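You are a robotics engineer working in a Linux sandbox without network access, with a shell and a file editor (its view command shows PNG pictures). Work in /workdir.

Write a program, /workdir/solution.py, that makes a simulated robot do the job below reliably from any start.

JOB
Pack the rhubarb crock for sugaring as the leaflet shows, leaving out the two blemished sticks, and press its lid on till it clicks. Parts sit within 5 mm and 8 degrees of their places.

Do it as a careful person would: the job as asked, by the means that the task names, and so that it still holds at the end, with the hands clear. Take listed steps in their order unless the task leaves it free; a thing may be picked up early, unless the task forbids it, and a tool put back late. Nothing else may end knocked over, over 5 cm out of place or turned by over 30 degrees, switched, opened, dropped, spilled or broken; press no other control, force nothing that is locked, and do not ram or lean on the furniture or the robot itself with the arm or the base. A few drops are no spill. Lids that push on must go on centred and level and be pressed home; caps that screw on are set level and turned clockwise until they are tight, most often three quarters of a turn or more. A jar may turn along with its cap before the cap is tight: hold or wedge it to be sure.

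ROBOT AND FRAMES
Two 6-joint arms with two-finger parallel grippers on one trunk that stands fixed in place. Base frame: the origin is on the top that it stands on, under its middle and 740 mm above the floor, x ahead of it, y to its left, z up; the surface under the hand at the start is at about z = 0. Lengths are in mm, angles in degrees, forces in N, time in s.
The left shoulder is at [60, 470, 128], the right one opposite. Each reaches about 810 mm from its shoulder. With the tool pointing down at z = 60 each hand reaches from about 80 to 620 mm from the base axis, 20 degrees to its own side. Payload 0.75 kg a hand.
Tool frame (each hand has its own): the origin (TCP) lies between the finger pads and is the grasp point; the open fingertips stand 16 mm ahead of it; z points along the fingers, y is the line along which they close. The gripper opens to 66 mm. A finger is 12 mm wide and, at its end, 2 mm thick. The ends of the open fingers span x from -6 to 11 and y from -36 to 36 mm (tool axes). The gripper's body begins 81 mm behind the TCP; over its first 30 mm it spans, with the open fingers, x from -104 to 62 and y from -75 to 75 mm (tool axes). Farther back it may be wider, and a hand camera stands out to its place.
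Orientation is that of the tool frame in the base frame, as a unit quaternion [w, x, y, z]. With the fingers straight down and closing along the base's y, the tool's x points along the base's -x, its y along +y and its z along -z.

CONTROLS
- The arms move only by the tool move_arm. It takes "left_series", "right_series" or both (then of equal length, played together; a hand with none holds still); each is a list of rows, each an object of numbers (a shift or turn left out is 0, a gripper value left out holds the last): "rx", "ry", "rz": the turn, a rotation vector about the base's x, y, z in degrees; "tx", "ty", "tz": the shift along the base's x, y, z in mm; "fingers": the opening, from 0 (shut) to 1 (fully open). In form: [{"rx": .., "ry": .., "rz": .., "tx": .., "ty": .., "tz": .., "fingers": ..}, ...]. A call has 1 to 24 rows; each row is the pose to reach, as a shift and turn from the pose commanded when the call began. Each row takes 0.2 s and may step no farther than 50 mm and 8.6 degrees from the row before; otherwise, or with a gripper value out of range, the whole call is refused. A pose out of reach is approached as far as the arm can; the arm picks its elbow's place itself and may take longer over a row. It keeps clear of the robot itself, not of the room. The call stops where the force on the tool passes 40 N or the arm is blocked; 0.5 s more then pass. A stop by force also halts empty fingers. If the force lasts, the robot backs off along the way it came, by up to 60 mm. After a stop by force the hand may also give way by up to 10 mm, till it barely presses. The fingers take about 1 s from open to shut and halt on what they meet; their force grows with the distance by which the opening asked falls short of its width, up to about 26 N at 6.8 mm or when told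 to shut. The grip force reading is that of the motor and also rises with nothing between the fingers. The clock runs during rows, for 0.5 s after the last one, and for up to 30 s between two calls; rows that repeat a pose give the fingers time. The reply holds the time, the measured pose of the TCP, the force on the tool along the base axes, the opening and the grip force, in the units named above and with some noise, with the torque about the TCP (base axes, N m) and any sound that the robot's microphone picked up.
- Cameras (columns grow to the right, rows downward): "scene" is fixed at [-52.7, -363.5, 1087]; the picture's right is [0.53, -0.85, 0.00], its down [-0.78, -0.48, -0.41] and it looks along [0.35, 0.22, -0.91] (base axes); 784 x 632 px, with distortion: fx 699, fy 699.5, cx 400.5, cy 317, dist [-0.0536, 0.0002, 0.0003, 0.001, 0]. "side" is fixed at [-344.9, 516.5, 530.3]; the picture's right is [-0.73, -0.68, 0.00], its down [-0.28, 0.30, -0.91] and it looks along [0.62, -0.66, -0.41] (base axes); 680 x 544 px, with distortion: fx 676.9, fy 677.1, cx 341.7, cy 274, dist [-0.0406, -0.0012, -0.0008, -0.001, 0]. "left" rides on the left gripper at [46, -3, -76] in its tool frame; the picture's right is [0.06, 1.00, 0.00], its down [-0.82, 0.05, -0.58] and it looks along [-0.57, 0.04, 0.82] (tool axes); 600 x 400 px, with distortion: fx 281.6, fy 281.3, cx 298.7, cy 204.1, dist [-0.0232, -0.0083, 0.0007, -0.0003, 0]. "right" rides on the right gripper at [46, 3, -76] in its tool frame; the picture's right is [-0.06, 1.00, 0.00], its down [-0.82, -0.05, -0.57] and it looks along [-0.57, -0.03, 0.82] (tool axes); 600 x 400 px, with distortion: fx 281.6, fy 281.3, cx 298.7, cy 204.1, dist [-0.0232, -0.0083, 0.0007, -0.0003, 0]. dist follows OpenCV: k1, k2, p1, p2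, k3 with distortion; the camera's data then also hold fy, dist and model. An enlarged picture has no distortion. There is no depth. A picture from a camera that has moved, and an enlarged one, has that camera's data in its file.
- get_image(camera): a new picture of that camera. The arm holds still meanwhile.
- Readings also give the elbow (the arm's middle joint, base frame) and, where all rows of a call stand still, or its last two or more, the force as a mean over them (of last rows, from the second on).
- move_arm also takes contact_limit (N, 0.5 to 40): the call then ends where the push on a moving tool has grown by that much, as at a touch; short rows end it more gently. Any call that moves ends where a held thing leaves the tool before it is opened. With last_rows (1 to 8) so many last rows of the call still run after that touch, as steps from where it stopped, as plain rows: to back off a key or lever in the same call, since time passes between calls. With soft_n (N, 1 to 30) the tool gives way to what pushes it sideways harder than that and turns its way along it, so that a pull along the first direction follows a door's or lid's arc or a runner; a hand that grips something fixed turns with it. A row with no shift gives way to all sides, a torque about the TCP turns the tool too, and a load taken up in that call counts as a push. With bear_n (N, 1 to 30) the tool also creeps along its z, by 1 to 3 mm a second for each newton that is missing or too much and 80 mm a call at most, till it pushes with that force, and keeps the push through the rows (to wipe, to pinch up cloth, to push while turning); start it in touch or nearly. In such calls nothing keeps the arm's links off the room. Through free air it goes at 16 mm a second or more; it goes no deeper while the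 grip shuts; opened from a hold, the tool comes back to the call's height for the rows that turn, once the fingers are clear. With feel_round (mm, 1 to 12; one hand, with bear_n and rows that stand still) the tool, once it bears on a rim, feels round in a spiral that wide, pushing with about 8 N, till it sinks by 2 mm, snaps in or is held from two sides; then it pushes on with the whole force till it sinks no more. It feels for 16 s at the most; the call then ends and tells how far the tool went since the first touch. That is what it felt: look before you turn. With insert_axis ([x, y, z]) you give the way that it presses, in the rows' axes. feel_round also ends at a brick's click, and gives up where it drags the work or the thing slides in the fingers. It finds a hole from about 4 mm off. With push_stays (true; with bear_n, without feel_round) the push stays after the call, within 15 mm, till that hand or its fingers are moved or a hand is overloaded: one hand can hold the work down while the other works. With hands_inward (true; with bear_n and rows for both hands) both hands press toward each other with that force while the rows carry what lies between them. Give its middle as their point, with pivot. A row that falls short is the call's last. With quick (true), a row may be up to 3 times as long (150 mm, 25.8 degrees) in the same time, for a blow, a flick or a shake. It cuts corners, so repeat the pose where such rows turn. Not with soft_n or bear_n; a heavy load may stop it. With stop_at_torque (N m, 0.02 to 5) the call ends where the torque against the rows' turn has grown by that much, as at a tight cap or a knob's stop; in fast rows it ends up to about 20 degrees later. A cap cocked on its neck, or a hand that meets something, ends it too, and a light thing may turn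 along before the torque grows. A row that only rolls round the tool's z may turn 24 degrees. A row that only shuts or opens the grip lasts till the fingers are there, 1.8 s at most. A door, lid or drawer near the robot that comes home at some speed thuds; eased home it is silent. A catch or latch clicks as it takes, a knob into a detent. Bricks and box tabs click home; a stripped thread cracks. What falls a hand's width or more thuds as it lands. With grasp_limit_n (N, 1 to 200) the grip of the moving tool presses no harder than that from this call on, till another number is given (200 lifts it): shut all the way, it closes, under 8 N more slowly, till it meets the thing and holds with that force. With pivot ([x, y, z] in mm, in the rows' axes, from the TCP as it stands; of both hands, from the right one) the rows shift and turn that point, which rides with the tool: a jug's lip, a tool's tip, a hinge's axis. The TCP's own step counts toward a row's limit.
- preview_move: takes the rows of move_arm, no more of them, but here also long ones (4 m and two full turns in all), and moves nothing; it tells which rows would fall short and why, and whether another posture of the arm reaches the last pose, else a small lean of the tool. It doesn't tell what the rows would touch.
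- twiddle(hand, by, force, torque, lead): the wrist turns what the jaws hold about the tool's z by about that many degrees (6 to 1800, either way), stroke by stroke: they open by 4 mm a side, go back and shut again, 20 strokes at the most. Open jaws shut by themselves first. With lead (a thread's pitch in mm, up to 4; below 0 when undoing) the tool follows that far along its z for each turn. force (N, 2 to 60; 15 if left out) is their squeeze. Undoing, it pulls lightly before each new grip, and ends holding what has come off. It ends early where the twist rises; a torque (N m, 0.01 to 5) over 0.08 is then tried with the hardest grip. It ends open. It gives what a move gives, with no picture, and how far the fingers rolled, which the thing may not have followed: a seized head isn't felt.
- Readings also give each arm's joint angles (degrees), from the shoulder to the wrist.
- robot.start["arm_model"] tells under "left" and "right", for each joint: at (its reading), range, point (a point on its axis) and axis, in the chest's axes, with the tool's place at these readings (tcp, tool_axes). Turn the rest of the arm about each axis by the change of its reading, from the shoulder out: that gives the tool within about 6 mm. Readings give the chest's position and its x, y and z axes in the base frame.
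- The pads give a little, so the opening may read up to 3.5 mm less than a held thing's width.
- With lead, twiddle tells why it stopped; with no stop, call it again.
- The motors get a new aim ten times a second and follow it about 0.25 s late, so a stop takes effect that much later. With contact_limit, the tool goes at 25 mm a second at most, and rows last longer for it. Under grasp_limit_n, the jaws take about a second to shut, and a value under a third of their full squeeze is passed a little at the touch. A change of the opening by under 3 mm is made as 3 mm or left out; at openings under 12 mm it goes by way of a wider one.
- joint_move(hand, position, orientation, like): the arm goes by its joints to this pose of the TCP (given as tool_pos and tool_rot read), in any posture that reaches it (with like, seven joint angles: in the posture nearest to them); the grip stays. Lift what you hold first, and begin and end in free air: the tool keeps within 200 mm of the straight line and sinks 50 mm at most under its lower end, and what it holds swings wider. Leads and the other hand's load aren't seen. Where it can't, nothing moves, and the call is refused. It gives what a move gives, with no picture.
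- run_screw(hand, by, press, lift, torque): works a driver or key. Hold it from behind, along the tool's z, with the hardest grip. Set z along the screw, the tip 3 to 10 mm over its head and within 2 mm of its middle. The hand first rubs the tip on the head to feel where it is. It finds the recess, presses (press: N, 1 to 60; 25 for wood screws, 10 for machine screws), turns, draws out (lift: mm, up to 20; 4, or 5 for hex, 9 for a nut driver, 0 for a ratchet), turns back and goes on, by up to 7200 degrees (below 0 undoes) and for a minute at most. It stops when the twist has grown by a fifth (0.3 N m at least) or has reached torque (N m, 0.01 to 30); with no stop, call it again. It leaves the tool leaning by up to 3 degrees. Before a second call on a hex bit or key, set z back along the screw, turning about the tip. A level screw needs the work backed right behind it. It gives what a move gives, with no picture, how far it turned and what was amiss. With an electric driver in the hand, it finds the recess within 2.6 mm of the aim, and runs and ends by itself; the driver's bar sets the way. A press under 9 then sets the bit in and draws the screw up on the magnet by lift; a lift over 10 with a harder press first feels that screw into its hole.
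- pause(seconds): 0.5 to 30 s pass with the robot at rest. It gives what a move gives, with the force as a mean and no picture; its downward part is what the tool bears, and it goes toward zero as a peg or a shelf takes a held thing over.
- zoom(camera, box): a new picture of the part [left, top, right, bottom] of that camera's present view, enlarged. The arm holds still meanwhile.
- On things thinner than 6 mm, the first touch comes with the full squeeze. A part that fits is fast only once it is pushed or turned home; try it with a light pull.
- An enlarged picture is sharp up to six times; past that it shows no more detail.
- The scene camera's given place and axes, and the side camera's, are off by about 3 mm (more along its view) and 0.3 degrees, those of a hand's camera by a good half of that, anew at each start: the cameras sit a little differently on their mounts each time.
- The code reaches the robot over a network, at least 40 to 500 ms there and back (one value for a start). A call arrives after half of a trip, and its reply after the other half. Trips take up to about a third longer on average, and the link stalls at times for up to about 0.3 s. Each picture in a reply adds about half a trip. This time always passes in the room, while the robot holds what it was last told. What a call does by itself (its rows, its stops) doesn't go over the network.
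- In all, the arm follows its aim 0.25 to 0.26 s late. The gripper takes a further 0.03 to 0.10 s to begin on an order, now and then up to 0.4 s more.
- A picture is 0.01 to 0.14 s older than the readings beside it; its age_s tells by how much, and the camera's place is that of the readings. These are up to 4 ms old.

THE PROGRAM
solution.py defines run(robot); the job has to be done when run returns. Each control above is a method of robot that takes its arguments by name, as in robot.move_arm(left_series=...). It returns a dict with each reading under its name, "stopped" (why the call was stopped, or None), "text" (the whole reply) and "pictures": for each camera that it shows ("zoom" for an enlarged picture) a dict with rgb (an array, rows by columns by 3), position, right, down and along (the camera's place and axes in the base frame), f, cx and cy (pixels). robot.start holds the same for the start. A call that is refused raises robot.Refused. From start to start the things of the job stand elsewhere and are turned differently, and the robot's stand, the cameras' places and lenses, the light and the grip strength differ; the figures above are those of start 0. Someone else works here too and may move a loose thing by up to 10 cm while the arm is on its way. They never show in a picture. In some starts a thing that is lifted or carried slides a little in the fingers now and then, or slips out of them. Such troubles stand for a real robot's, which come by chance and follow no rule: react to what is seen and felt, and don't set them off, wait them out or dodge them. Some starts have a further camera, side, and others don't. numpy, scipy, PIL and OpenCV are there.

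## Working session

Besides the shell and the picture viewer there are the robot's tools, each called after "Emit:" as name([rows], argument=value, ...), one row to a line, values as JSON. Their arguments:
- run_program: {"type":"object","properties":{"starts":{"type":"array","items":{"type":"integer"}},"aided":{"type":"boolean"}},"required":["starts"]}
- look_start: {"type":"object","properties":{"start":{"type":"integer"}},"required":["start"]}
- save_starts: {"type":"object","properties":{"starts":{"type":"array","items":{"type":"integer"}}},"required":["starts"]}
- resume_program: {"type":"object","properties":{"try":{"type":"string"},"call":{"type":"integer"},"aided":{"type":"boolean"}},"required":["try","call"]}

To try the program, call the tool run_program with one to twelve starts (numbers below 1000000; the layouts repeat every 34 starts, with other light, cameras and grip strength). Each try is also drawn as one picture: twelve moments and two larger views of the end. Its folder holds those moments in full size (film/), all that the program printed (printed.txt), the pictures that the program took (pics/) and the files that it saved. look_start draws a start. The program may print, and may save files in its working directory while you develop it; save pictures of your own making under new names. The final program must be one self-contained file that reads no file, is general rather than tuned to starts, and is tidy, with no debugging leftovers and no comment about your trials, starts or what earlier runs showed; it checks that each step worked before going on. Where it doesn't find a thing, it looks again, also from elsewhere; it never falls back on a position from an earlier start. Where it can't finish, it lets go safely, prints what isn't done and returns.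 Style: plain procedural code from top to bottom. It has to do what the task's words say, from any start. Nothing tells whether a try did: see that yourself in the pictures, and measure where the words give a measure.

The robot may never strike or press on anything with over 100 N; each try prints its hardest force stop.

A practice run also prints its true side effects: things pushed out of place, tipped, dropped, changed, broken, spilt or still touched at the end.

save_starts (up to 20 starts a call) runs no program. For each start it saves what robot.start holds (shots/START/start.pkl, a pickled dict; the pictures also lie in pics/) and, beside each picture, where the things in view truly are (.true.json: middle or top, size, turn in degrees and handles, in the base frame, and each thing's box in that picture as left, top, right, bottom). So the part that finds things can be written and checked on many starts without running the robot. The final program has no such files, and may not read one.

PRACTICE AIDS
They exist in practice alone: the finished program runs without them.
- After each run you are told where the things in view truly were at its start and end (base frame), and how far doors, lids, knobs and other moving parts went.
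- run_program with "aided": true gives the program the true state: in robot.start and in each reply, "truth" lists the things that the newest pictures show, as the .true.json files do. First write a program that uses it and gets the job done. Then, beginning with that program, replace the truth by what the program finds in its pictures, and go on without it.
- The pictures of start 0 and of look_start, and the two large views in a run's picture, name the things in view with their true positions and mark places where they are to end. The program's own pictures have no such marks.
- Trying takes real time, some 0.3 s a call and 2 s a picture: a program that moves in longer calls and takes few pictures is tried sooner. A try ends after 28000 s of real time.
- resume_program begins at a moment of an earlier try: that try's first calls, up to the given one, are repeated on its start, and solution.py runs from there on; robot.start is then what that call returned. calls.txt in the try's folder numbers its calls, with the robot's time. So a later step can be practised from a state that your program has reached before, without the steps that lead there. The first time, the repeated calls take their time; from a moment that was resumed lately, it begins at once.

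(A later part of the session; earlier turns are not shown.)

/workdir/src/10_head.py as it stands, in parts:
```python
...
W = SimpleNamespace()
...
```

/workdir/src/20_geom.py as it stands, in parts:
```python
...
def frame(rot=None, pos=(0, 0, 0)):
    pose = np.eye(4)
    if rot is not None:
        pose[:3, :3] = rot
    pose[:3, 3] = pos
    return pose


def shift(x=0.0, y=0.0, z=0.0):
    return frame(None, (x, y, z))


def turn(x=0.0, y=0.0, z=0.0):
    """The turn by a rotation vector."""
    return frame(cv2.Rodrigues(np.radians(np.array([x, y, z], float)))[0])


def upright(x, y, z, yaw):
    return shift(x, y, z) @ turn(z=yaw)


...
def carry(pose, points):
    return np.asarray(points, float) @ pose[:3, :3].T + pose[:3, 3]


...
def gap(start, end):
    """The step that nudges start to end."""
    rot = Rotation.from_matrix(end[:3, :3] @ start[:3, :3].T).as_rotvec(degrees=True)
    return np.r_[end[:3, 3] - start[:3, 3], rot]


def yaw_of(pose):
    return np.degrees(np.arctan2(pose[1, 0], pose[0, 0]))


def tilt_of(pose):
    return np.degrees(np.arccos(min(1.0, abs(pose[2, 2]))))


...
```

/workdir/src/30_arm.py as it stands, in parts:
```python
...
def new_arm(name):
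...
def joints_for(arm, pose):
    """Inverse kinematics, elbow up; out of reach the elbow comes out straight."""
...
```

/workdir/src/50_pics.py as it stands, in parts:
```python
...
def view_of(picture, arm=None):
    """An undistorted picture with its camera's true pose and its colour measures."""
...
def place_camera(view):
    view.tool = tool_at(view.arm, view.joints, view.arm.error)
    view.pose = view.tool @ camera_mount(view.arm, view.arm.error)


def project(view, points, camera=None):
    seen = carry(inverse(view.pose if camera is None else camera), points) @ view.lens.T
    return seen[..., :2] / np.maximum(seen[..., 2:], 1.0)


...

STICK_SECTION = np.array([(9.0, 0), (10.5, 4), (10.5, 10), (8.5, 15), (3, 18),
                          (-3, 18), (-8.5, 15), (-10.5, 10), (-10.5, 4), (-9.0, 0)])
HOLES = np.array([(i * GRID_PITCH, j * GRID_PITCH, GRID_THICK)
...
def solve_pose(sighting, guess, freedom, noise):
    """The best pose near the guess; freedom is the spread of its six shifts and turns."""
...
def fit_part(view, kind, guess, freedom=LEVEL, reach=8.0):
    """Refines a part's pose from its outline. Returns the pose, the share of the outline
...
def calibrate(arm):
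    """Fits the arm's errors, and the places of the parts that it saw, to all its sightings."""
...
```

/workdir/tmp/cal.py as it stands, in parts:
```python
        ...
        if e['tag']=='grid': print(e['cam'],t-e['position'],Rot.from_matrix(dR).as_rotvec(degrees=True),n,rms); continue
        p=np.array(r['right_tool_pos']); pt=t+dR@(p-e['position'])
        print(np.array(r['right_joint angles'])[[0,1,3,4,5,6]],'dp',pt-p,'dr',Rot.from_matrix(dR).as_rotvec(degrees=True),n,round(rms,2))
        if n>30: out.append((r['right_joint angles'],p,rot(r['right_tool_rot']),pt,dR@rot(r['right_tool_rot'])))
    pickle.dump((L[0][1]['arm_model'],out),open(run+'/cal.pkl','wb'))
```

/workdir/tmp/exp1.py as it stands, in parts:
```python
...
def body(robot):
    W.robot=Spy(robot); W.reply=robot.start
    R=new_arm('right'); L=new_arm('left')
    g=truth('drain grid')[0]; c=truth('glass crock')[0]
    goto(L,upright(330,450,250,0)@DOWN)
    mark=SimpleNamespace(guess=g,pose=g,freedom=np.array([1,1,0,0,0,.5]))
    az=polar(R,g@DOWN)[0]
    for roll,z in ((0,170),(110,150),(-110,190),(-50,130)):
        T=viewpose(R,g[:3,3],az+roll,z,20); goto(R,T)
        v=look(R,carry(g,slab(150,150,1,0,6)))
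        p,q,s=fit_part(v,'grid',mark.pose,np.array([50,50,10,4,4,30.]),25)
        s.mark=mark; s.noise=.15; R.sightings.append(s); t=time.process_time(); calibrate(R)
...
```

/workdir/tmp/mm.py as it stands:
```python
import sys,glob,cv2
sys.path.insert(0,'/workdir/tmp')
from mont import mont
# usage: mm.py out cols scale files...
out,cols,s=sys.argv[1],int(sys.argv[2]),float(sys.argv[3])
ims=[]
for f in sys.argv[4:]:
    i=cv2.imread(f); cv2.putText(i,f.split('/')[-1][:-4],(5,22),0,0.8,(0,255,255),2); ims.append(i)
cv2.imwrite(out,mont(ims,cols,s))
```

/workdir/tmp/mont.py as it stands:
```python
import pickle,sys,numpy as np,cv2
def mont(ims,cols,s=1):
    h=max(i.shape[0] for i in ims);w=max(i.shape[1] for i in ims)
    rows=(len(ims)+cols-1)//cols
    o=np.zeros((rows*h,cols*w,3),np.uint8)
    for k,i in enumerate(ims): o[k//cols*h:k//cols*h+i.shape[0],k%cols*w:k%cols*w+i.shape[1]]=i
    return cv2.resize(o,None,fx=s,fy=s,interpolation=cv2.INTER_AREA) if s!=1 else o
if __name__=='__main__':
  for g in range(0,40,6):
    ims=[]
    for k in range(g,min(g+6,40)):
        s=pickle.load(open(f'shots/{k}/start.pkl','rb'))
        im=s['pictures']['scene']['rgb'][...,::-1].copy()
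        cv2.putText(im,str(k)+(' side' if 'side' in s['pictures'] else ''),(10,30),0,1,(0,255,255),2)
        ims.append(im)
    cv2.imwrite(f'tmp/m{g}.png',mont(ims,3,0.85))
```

```bash
cd /workdir; d=$(ls -d runs/* | tail -1); cat $d/dev.txt | sed "s/'name': 'glass crock', //; s/'size': .113.0, 113.0, 56.0., //"; ls $d/pics/*.png | xargs -n1 basename | tr '\n' ' '
```

```text
grid [ 0.92 10.52  5.36  1.77 -1.08 -2.02] 0.9583333333333334 92 0.10360636999999995 [0.1]
[-0.23  0.47  0.33 -0.44  0.98 -2.07  0.    0.02  0.    2.48 -0.73 -0.17 -0.01  0.07 -0.09  0.1  -0.08 -0.36  0.11 -0.05 -0.23  0.02 -0.01  0.01 -0.  ]
grid [ 0.45  0.94 -0.65  0.2  -0.07 -0.1 ] 0.9583333333333334 92 0.10657937999999989 [0.1, 0.06]
[-0.31  0.38  0.38 -0.44  1.18 -2.19 -0.01  0.03  0.    3.11 -0.14  0.01  0.    0.07 -0.07  0.08 -0.37 -0.18 -0.03 -0.24 -0.12 -0.01 -0.02 -0.01 -0.  ]
grid [-0.44  1.08 -0.17 -0.46 -0.05 -0.12] 0.9583333333333334 92 0.14914819 [0.1, 0.07, 0.07]
[-0.62  0.04  0.23 -0.15  1.64 -2.57  0.    0.02 -0.    4.01 -0.33 -0.86 -0.04 -0.07 -0.37  0.3  -0.58 -0.3   0.68 -0.37 -0.19  0.16 -0.03 -0.01 -0.  ]
grid [ 0.01 -0.64 -0.03 -0.17 -0.26 -0.06] 0.9583333333333334 92 0.14210678 [0.1, 0.07, 0.07, 0.06]
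[-0.07 -0.29  0.11 -0.24  2.08 -1.81  0.02  0.01  0.    5.22 -0.54 -1.27  0.01  0.03 -1.05  0.83 -0.43  0.07  1.23 -0.28  0.05  0.28 -0.03 -0.04 -0.  ]
60 True [-0.56 -0.36  0.77 -0.17 -0.04 -0.32] 19 [{'centre': [278.0, -151.0, 28.0], 'yaw': -77.0, 'tilt': 0, 'foot_top_z': [0.0, 56.0]}] [-4.9, -8.0, -1.1]
45 True [-0.13  0.46  1.03  0.19 -0.23  0.02] 24 [{'centre': [278.0, -151.0, 28.0], 'yaw': -77.0, 'tilt': 0, 'foot_top_z': [0.0, 56.0]}] [0.4, 0.8, -2.5]
35 True [-0.26 -0.63 -0.51 -0.08  0.21  0.01] 26 [{'centre': [278.0, -151.0, 28.0], 'yaw': -77.0, 'tilt': 0, 'foot_top_z': [0.0, 56.0]}] [0.8, -0.5, 4.3]
25 True [-0.5   0.36  0.56  0.05 -0.02 -0.22] 30 [{'centre': [278.0, -151.0, 28.0], 'yaw': -78.0, 'tilt': 0, 'foot_top_z': [0.0, 56.0]}] [-0.8, -2.2, -4.0]
15 False [ 2.59 -0.23  1.46  0.06 -0.13 -0.23] 38 [{'centre': [276.0, -145.0, 28.0], 'yaw': -77.0, 'tilt': 0, 'foot_top_z': [0.0, 56.0]}] [6.7, 9.0, -2.9]
60 False [-0.22 -1.    0.35 -0.08  0.02  0.13] 48 [{'centre': [276.0, -145.0, 28.0], 'yaw': -77.0, 'tilt': 0, 'foot_top_z': [0.0, 56.0]}] [-1.7, -3.1, 0.5]
45 True [-0.69 -0.09 -0.65  0.08  0.03  0.03] 53 [{'centre': [276.0, -145.0, 28.0], 'yaw': -77.0, 'tilt': 0, 'foot_top_z': [0.0, 56.0]}] [0.9, 3.1, -3.8]
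35 True [ 0.05 -0.01  1.01 -0.33  0.07  0.02] 56 [{'centre': [276.0, -145.0, 28.0], 'yaw': -77.0, 'tilt': 0, 'foot_top_z': [0.0, 56.0]}] [0.7, 0.2, 3.4]
25 True [-0.15 -0.18  0.94  0.17 -0.05 -0.05] 61 [{'centre': [276.0, -145.0, 28.0], 'yaw': -77.0, 'tilt': 0, 'foot_top_z': [0.0, 56.0]}] [3.1, 6.5, -4.0]
15 True [-0.19  0.41  0.74  0.18 -0.22 -0.31] 66 [{'centre': [277.0, -144.0, 28.0], 'yaw': -77.0, 'tilt': 0, 'foot_top_z': [0.0, 56.0]}] [-4.8, -8.9, -0.1]
000_left.png 000_right.png 000_scene.png 000_side.png 004_zoom.png 007_zoom.png 011_zoom.png 014_zoom.png 016_zoom.png 019_zoom.png 025_zoom.png 031_zoom.png 033_zoom.png 038_zoom.png 048_zoom.png 060_zoom.png 066_zoom.png 070_zoom.png 076_zoom.png 082_zoom.png 087_zoom.png 
```

```bash
cd /workdir/runs/007_start2/pics; python3 /workdir/tmp/mm.py /workdir/tmp/a.png 2 1.3 016_zoom.png 019_zoom.png 087_zoom.png 014_zoom.png
```

```text
(no output)
```

View /workdir/tmp/a.png

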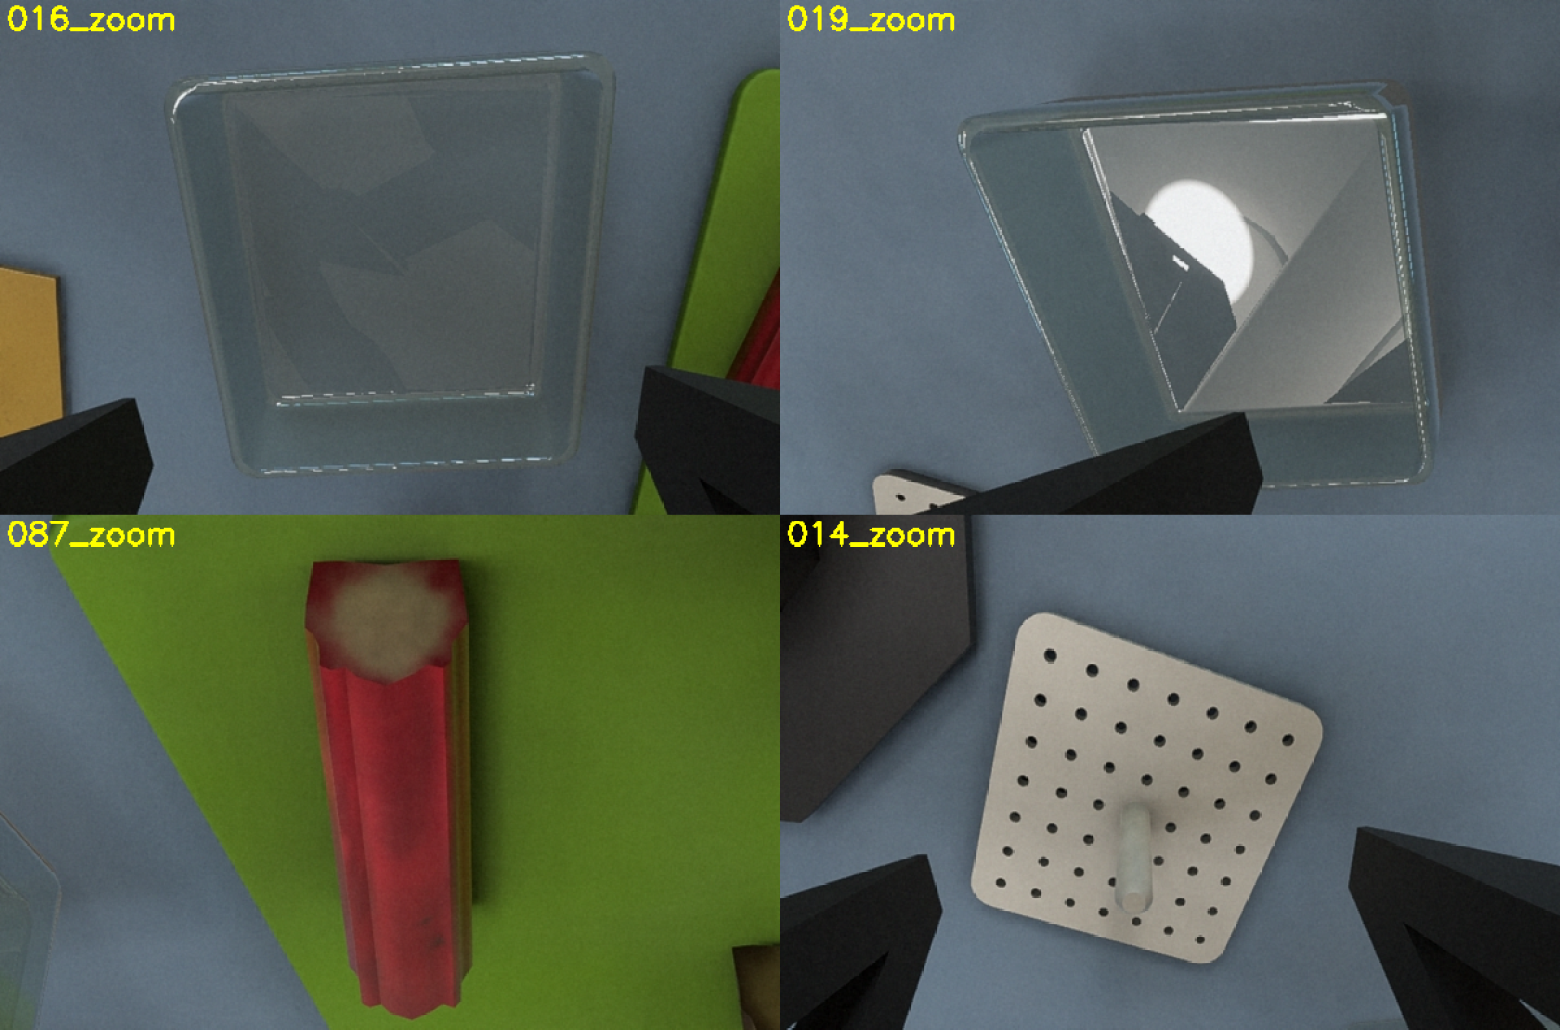

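```bash
cd /workdir; python3 - <<'E'
import numpy as np,cv2,json,sys
sys.path.insert(0,'tmp')
from mont import mont
exec(''.join(open(f).read() for f in ['src/10_head.py','src/20_geom.py']))
P=upright(614,-101,0,-3)@shift(-96.5,0,0)@turn(y=30)
def rect(f,y0,y1,s0,s1,k=8):
    im=cv2.imread(f'runs/003_start2/pics/{f}.png'); c=json.load(open(f'runs/003_start2/pics/{f}.json'))
    Y,S=np.meshgrid(np.arange(y0,y1,-1/k),np.arange(s0,s1,-1/k))
    q=(carry(P,np.stack([0*Y,Y,S],-1))-c['position'])@np.c_[c['right'],c['down'],c['along']]
    u=(q[...,:2]/q[...,2:]*c['f']+[c['cx'],c['cy']]).astype(np.float32)
    o=cv2.remap(im,u[...,0],u[...,1],cv2.INTER_CUBIC)
    return np.clip((o/255.)**.8*330,0,255).astype(np.uint8)
cv2.imwrite('tmp/a.png',mont([rect('005_zoom',0,-205,240,140,9),rect('006_zoom',205,0,105,10,9)],1))
E
```

```text
(no output)
```

View /workdir/tmp/a.png

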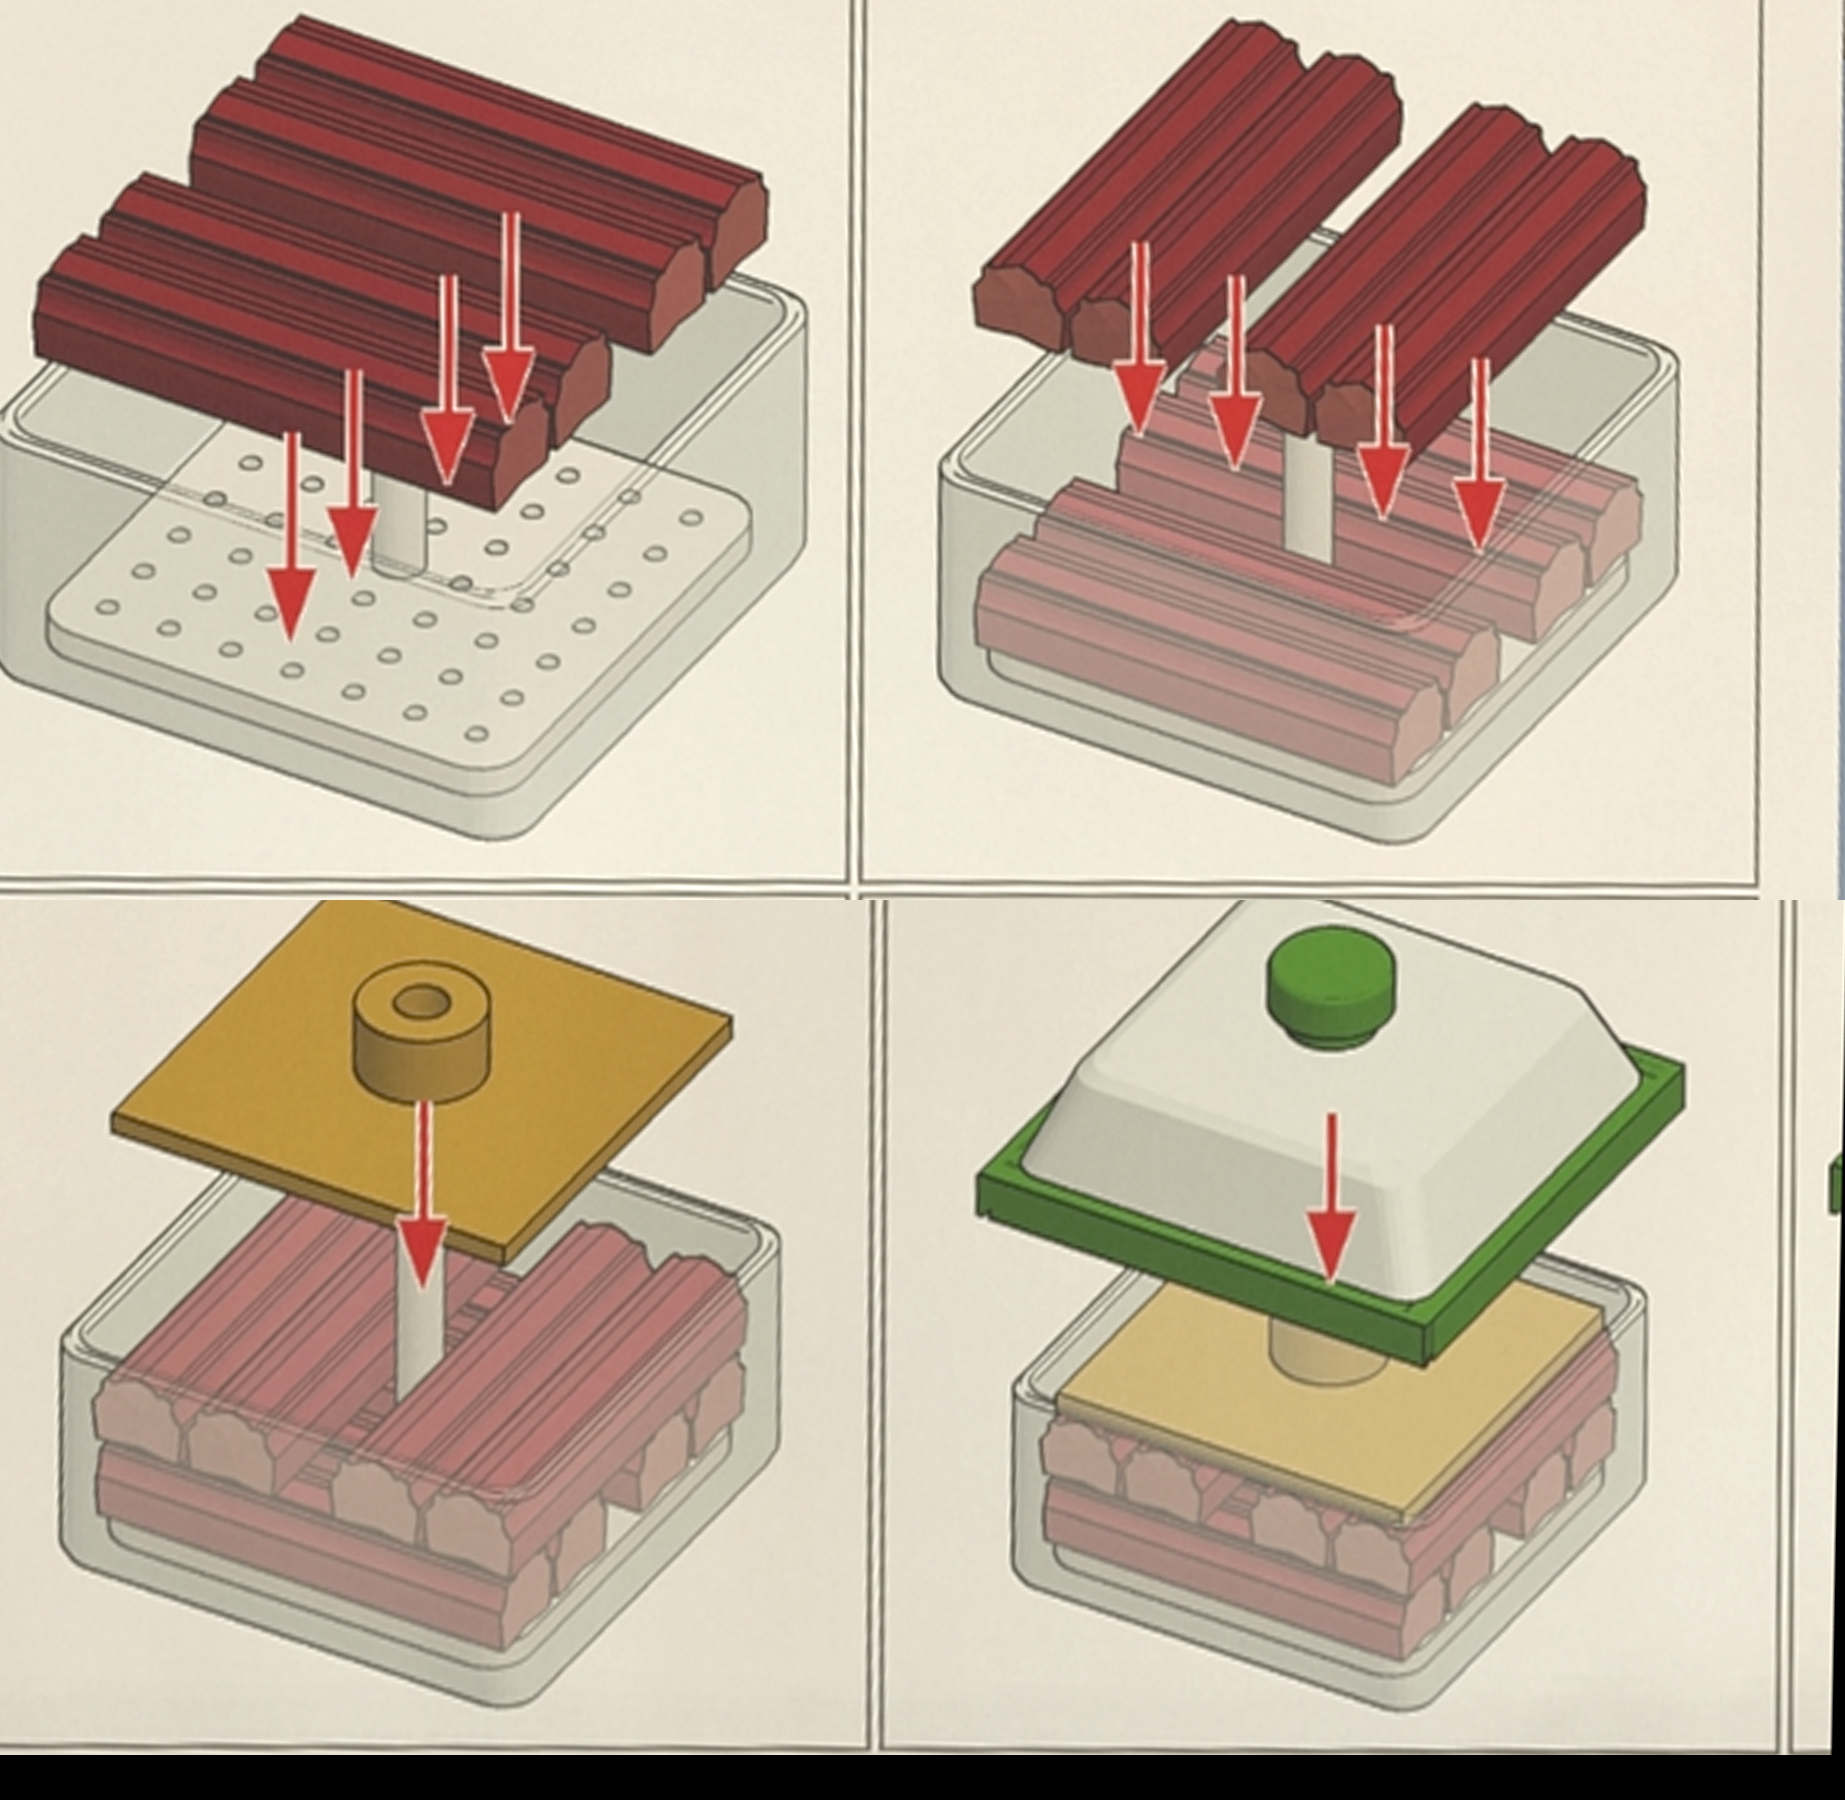

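```bash
cd /workdir; python3 - <<'E'
import re
p='src/50_pics.py'; s=open(p).read()
s=s.replace("""STICK_SECTION = np.array([(9.0, 0), (10.5, 4), (10.5, 10), (8.5, 15), (3, 18),
                          (-3, 18), (-8.5, 15), (-10.5, 10), (-10.5, 4), (-9.0, 0)])""","""STICK_SECTION = np.array([(9.5, 0), (10.5, 9), (7.8, 15.3), (0, 18), (-7.8, 15.3), (-10.5, 9), (-9.5, 0)])""")
open(p,'w').write(s)
E
cat > tmp/off.py <<'E'
import pickle,glob,sys,numpy as np
sys.path.insert(0,'/workdir/tmp')
exec(''.join(open(f).read() for f in sorted(glob.glob('/workdir/src/*.py'))))
np.set_printoptions(precision=2,suppress=True,linewidth=200)
from mont import mont
def load_start(k):
    W.robot=SimpleNamespace(start=pickle.load(open(f'/workdir/shots/{k}/start.pkl','rb'))); W.reply=W.robot.start
def ps(T): return np.r_[T[:3,3],yaw_of(T),tilt_of(T)]
def tpose(t): return upright(t['centre'][0],t['centre'][1],t['foot_top_z'][0],t['yaw'])
def load_run(d):
    D=pickle.load(open(d+'/log.pkl','rb')); st=D['start']
    import json
    st['pictures']={n:json.load(open(f'{d}/pics/000_{n}.json')) for n in ('left','right')}
    W.robot=SimpleNamespace(start=st); W.reply=st
    D['arms']={n:new_arm(n) for n in ('left','right')}
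    return D
def get_view(D,i,error=None):
    q=D['views'][i]; W.reply=q['reply']; arm=D['arms'].get(q['arm'])
    if arm:
        arm.error=q['error'] if error is None else error; arm.mount=q['mount']; arm.load=SimpleNamespace(**q['load']) if q['load'] else None
    return view_of(dict(q,rgb=cv2.imdecode(q['jpg'],1)[...,::-1]),arm)
def bgr(v): return np.ascontiguousarray(v.rgb[...,::-1].astype(np.uint8))
def draw(im,v,P,col=(0,255,255),closed=True):
    cv2.polylines(im,[np.round(project(v,P)*16).astype(np.int32)],closed,col,1,cv2.LINE_AA,4)
E
cat > tmp/cal3.py <<'E'
exec(open('/workdir/tmp/off.py').read())
for run,k in (('005_start4',4),('005_start38',38)):
    load_start(k); R=new_arm('right')
    L=pickle.load(open(f'runs/{run}/log.pkl','rb'))
    g=tpose([t for t in L[0][1]['truth'] if t['name']=='drain grid'][0])
    mark=SimpleNamespace(guess=g,pose=g,freedom=np.array([1,1,0,0,0,.5]))
    R.error[:6]=[0,0,0,1.2,1.4,-4.5]
    SS=[];prev=None
    for tag,e in L:
        if tag!='pic': prev=W.reply; W.reply=e; continue
        if e['tag']!='cal': continue
        v=view_of(dict(e,rgb=cv2.imdecode(e['rgb'],1)),R)
        p,q,s=fit_part(v,'grid',g,np.array([50,50,10,4,4,30.]),25)
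        if q>.6 and s.expected==96:
            s.mark=mark;s.noise=.15;s.p=p;s.dir=np.sign(v.joints-joints_for(R,frame(Rotation.from_quat(np.roll(prev['right_tool_rot'],-1)).as_matrix(),prev['right_tool_pos'])));SS.append(s)
    def report(S):
        o=[]
        for s in S:
            place_camera(s.view); o.append(gap(mark.pose,solve_pose(s,mark.pose,np.array([50,50,50,4,4,30.]),.2)))
        return np.array(o)
    R.sightings=SS; calibrate(R); print(len(SS),'err',R.error,gap(g,mark.pose)); o=report(SS); print('rms all',np.sqrt((o**2).mean(0)))
    if k==4: print(np.c_[[s.view.joints for s in SS],[s.dir for s in SS],o].round(1)[:24])
    R.sightings=SS[::6]; calibrate(R); o=report(SS); print(len(R.sightings),'rms',np.sqrt((o**2).mean(0)),'max',np.abs(o).max(0))
E
python3 tmp/cal3.py
```

```text
33 err [-0.74  0.14  0.77  1.48  1.46 -4.8  -0.01 -0.13  0.17  4.25 -1.47  0.78 -0.03 -0.32 -0.41  0.26 -1.39 -0.13  2.33 -0.89 -0.08  0.54 -0.23  0.02 -0.01] [-0.27  0.09  0.    0.    0.   -0.14]
rms all [0.1  0.11 0.15 0.06 0.1  0.03]
[[ 72.9 -25.4 136.2   0.8  60.5  54.2   1.   -1.    1.    1.   -1.    1.   -0.    0.1  -0.1  -0.    0.1   0. ]
 [ 87.7 -12.5 124.3  -8.   70.5  53.1   1.    1.   -1.   -1.    1.   -1.    0.    0.3   0.2  -0.1   0.1  -0. ]
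 [ 70.  -17.4 123.1   4.1  76.8  13.4  -1.   -1.   -1.    1.    1.   -1.    0.2  -0.    0.2  -0.    0.   -0. ]
 [ 78.1 -19.6 129.3  -7.5  66.4   6.5   1.   -1.    1.   -1.   -1.   -1.    0.    0.    0.    0.1   0.   -0. ]
 [ 69.  -11.4 123.7  -5.1  80.2 -22.9  -1.    1.   -1.    1.    1.   -1.   -0.1   0.   -0.1  -0.    0.1   0. ]
 [ 63.1  -6.2 115.9   9.   80.3 -50.3  -1.    1.   -1.    1.    1.   -1.    0.   -0.1  -0.1   0.1   0.   -0. ]
 [ 44.  -20.5 118.8  -1.6  82.4 -86.   -1.   -1.    1.   -1.    1.   -1.   -0.1  -0.1  -0.1  -0.1  -0.    0. ]
 [ 38.  -18.8 106.4   4.9  98.6 -91.2  -1.    1.   -1.    1.    1.   -1.    0.1   0.1   0.1  -0.   -0.1   0. ]
 [ 55.5 -11.6  97.8   8.2 102.8 -57.4   1.    1.   -1.    1.    1.    1.    0.   -0.    0.1   0.1  -0.1   0. ]
 [ 72.7 -12.1 116.   -0.7  81.8 -25.7   1.   -1.    1.   -1.   -1.    1.   -0.1   0.3   0.    0.1   0.    0. ]
 [ 86.9  -7.6 103.5 -11.2  97.5   3.7   1.    1.   -1.   -1.    1.    1.   -0.2   0.    0.1  -0.    0.1   0. ]
 [ 80.6 -27.2 131.5  -3.   67.2  15.   -1.   -1.    1.    1.   -1.    1.    0.1  -0.1  -0.   -0.1   0.   -0. ]
 [ 82.2 -12.2 122.7  -6.4  72.3  49.    1.    1.   -1.   -1.    1.    1.    0.1  -0.1   0.1  -0.1   0.   -0. ]
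 [ 79.8 -12.1 124.6   3.8  73.4  59.4  -1.    1.    1.    1.    1.    1.   -0.1  -0.2  -0.2  -0.1   0.1  -0. ]
 [ 90.8  -9.9 121.1 -10.7  75.6  90.8   1.    1.   -1.   -1.    1.    1.   -0.    0.   -0.1  -0.    0.1  -0.1]
 [ 75.8 -17.2 108.8   2.7  91.4  88.   -1.   -1.   -1.    1.    1.   -1.    0.   -0.   -0.1  -0.1  -0.1  -0. ]
 [ 88.9  -6.9 106.9  -7.5  87.  117.7   1.    1.   -1.   -1.   -1.    1.    0.   -0.    0.1   0.    0.1  -0. ]
 [ 84.1  -1.1 100.8  -1.   87.6 127.8  -1.    1.   -1.    1.    1.    1.    0.1   0.2   0.3  -0.    0.2  -0.1]
 [ 78.7 -12.6 111.9   4.   80.4 137.8  -1.   -1.    1.    1.   -1.    1.   -0.2  -0.1   0.   -0.    0.1  -0. ]
 [ 78.8 -13.8 123.9  -5.   68.  156.3  -1.   -1.    1.   -1.   -1.    1.   -0.    0.1  -0.2  -0.    0.1   0. ]
 [ 68.2 -11.3 120.6   8.5  66.2 156.2  -1.    1.   -1.    1.   -1.   -1.    0.1  -0.1   0.1  -0.    0.1   0. ]
 [ 75.3 -11.9 115.5  -1.8  71.3 175.4   1.   -1.   -1.   -1.    1.    1.    0.2   0.    0.1   0.1   0.1  -0. ]
 [ 73.9 -10.  111.4  -1.   72.7 175.3  -1.    1.   -1.    1.    1.   -1.    0.    0.    0.3   0.    0.1  -0. ]
 [ 73.4  -9.5 110.7  -0.7  73.1 175.3  -1.    1.   -1.    1.    1.    1.    0.   -0.1   0.2  -0.    0.2  -0. ]]
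6 rms [0.23 0.21 0.15 0.13 0.19 0.04] max [0.71 0.51 0.33 0.22 0.41 0.08]
33 err [-0.72 -0.13  0.52  1.5   1.43 -4.56  0.01  0.01 -0.16  5.15 -1.63  0.04 -0.06 -0.25 -0.18  0.87 -0.63 -0.5   2.17 -0.4  -0.32  0.5  -0.03 -0.03 -0.  ] [-0.32  0.1   0.    0.    0.   -0.21]
rms all [0.12 0.12 0.16 0.07 0.12 0.02]
6 rms [0.18 0.2  0.25 0.11 0.12 0.03] max [0.6  0.42 0.44 0.23 0.27 0.07]
```

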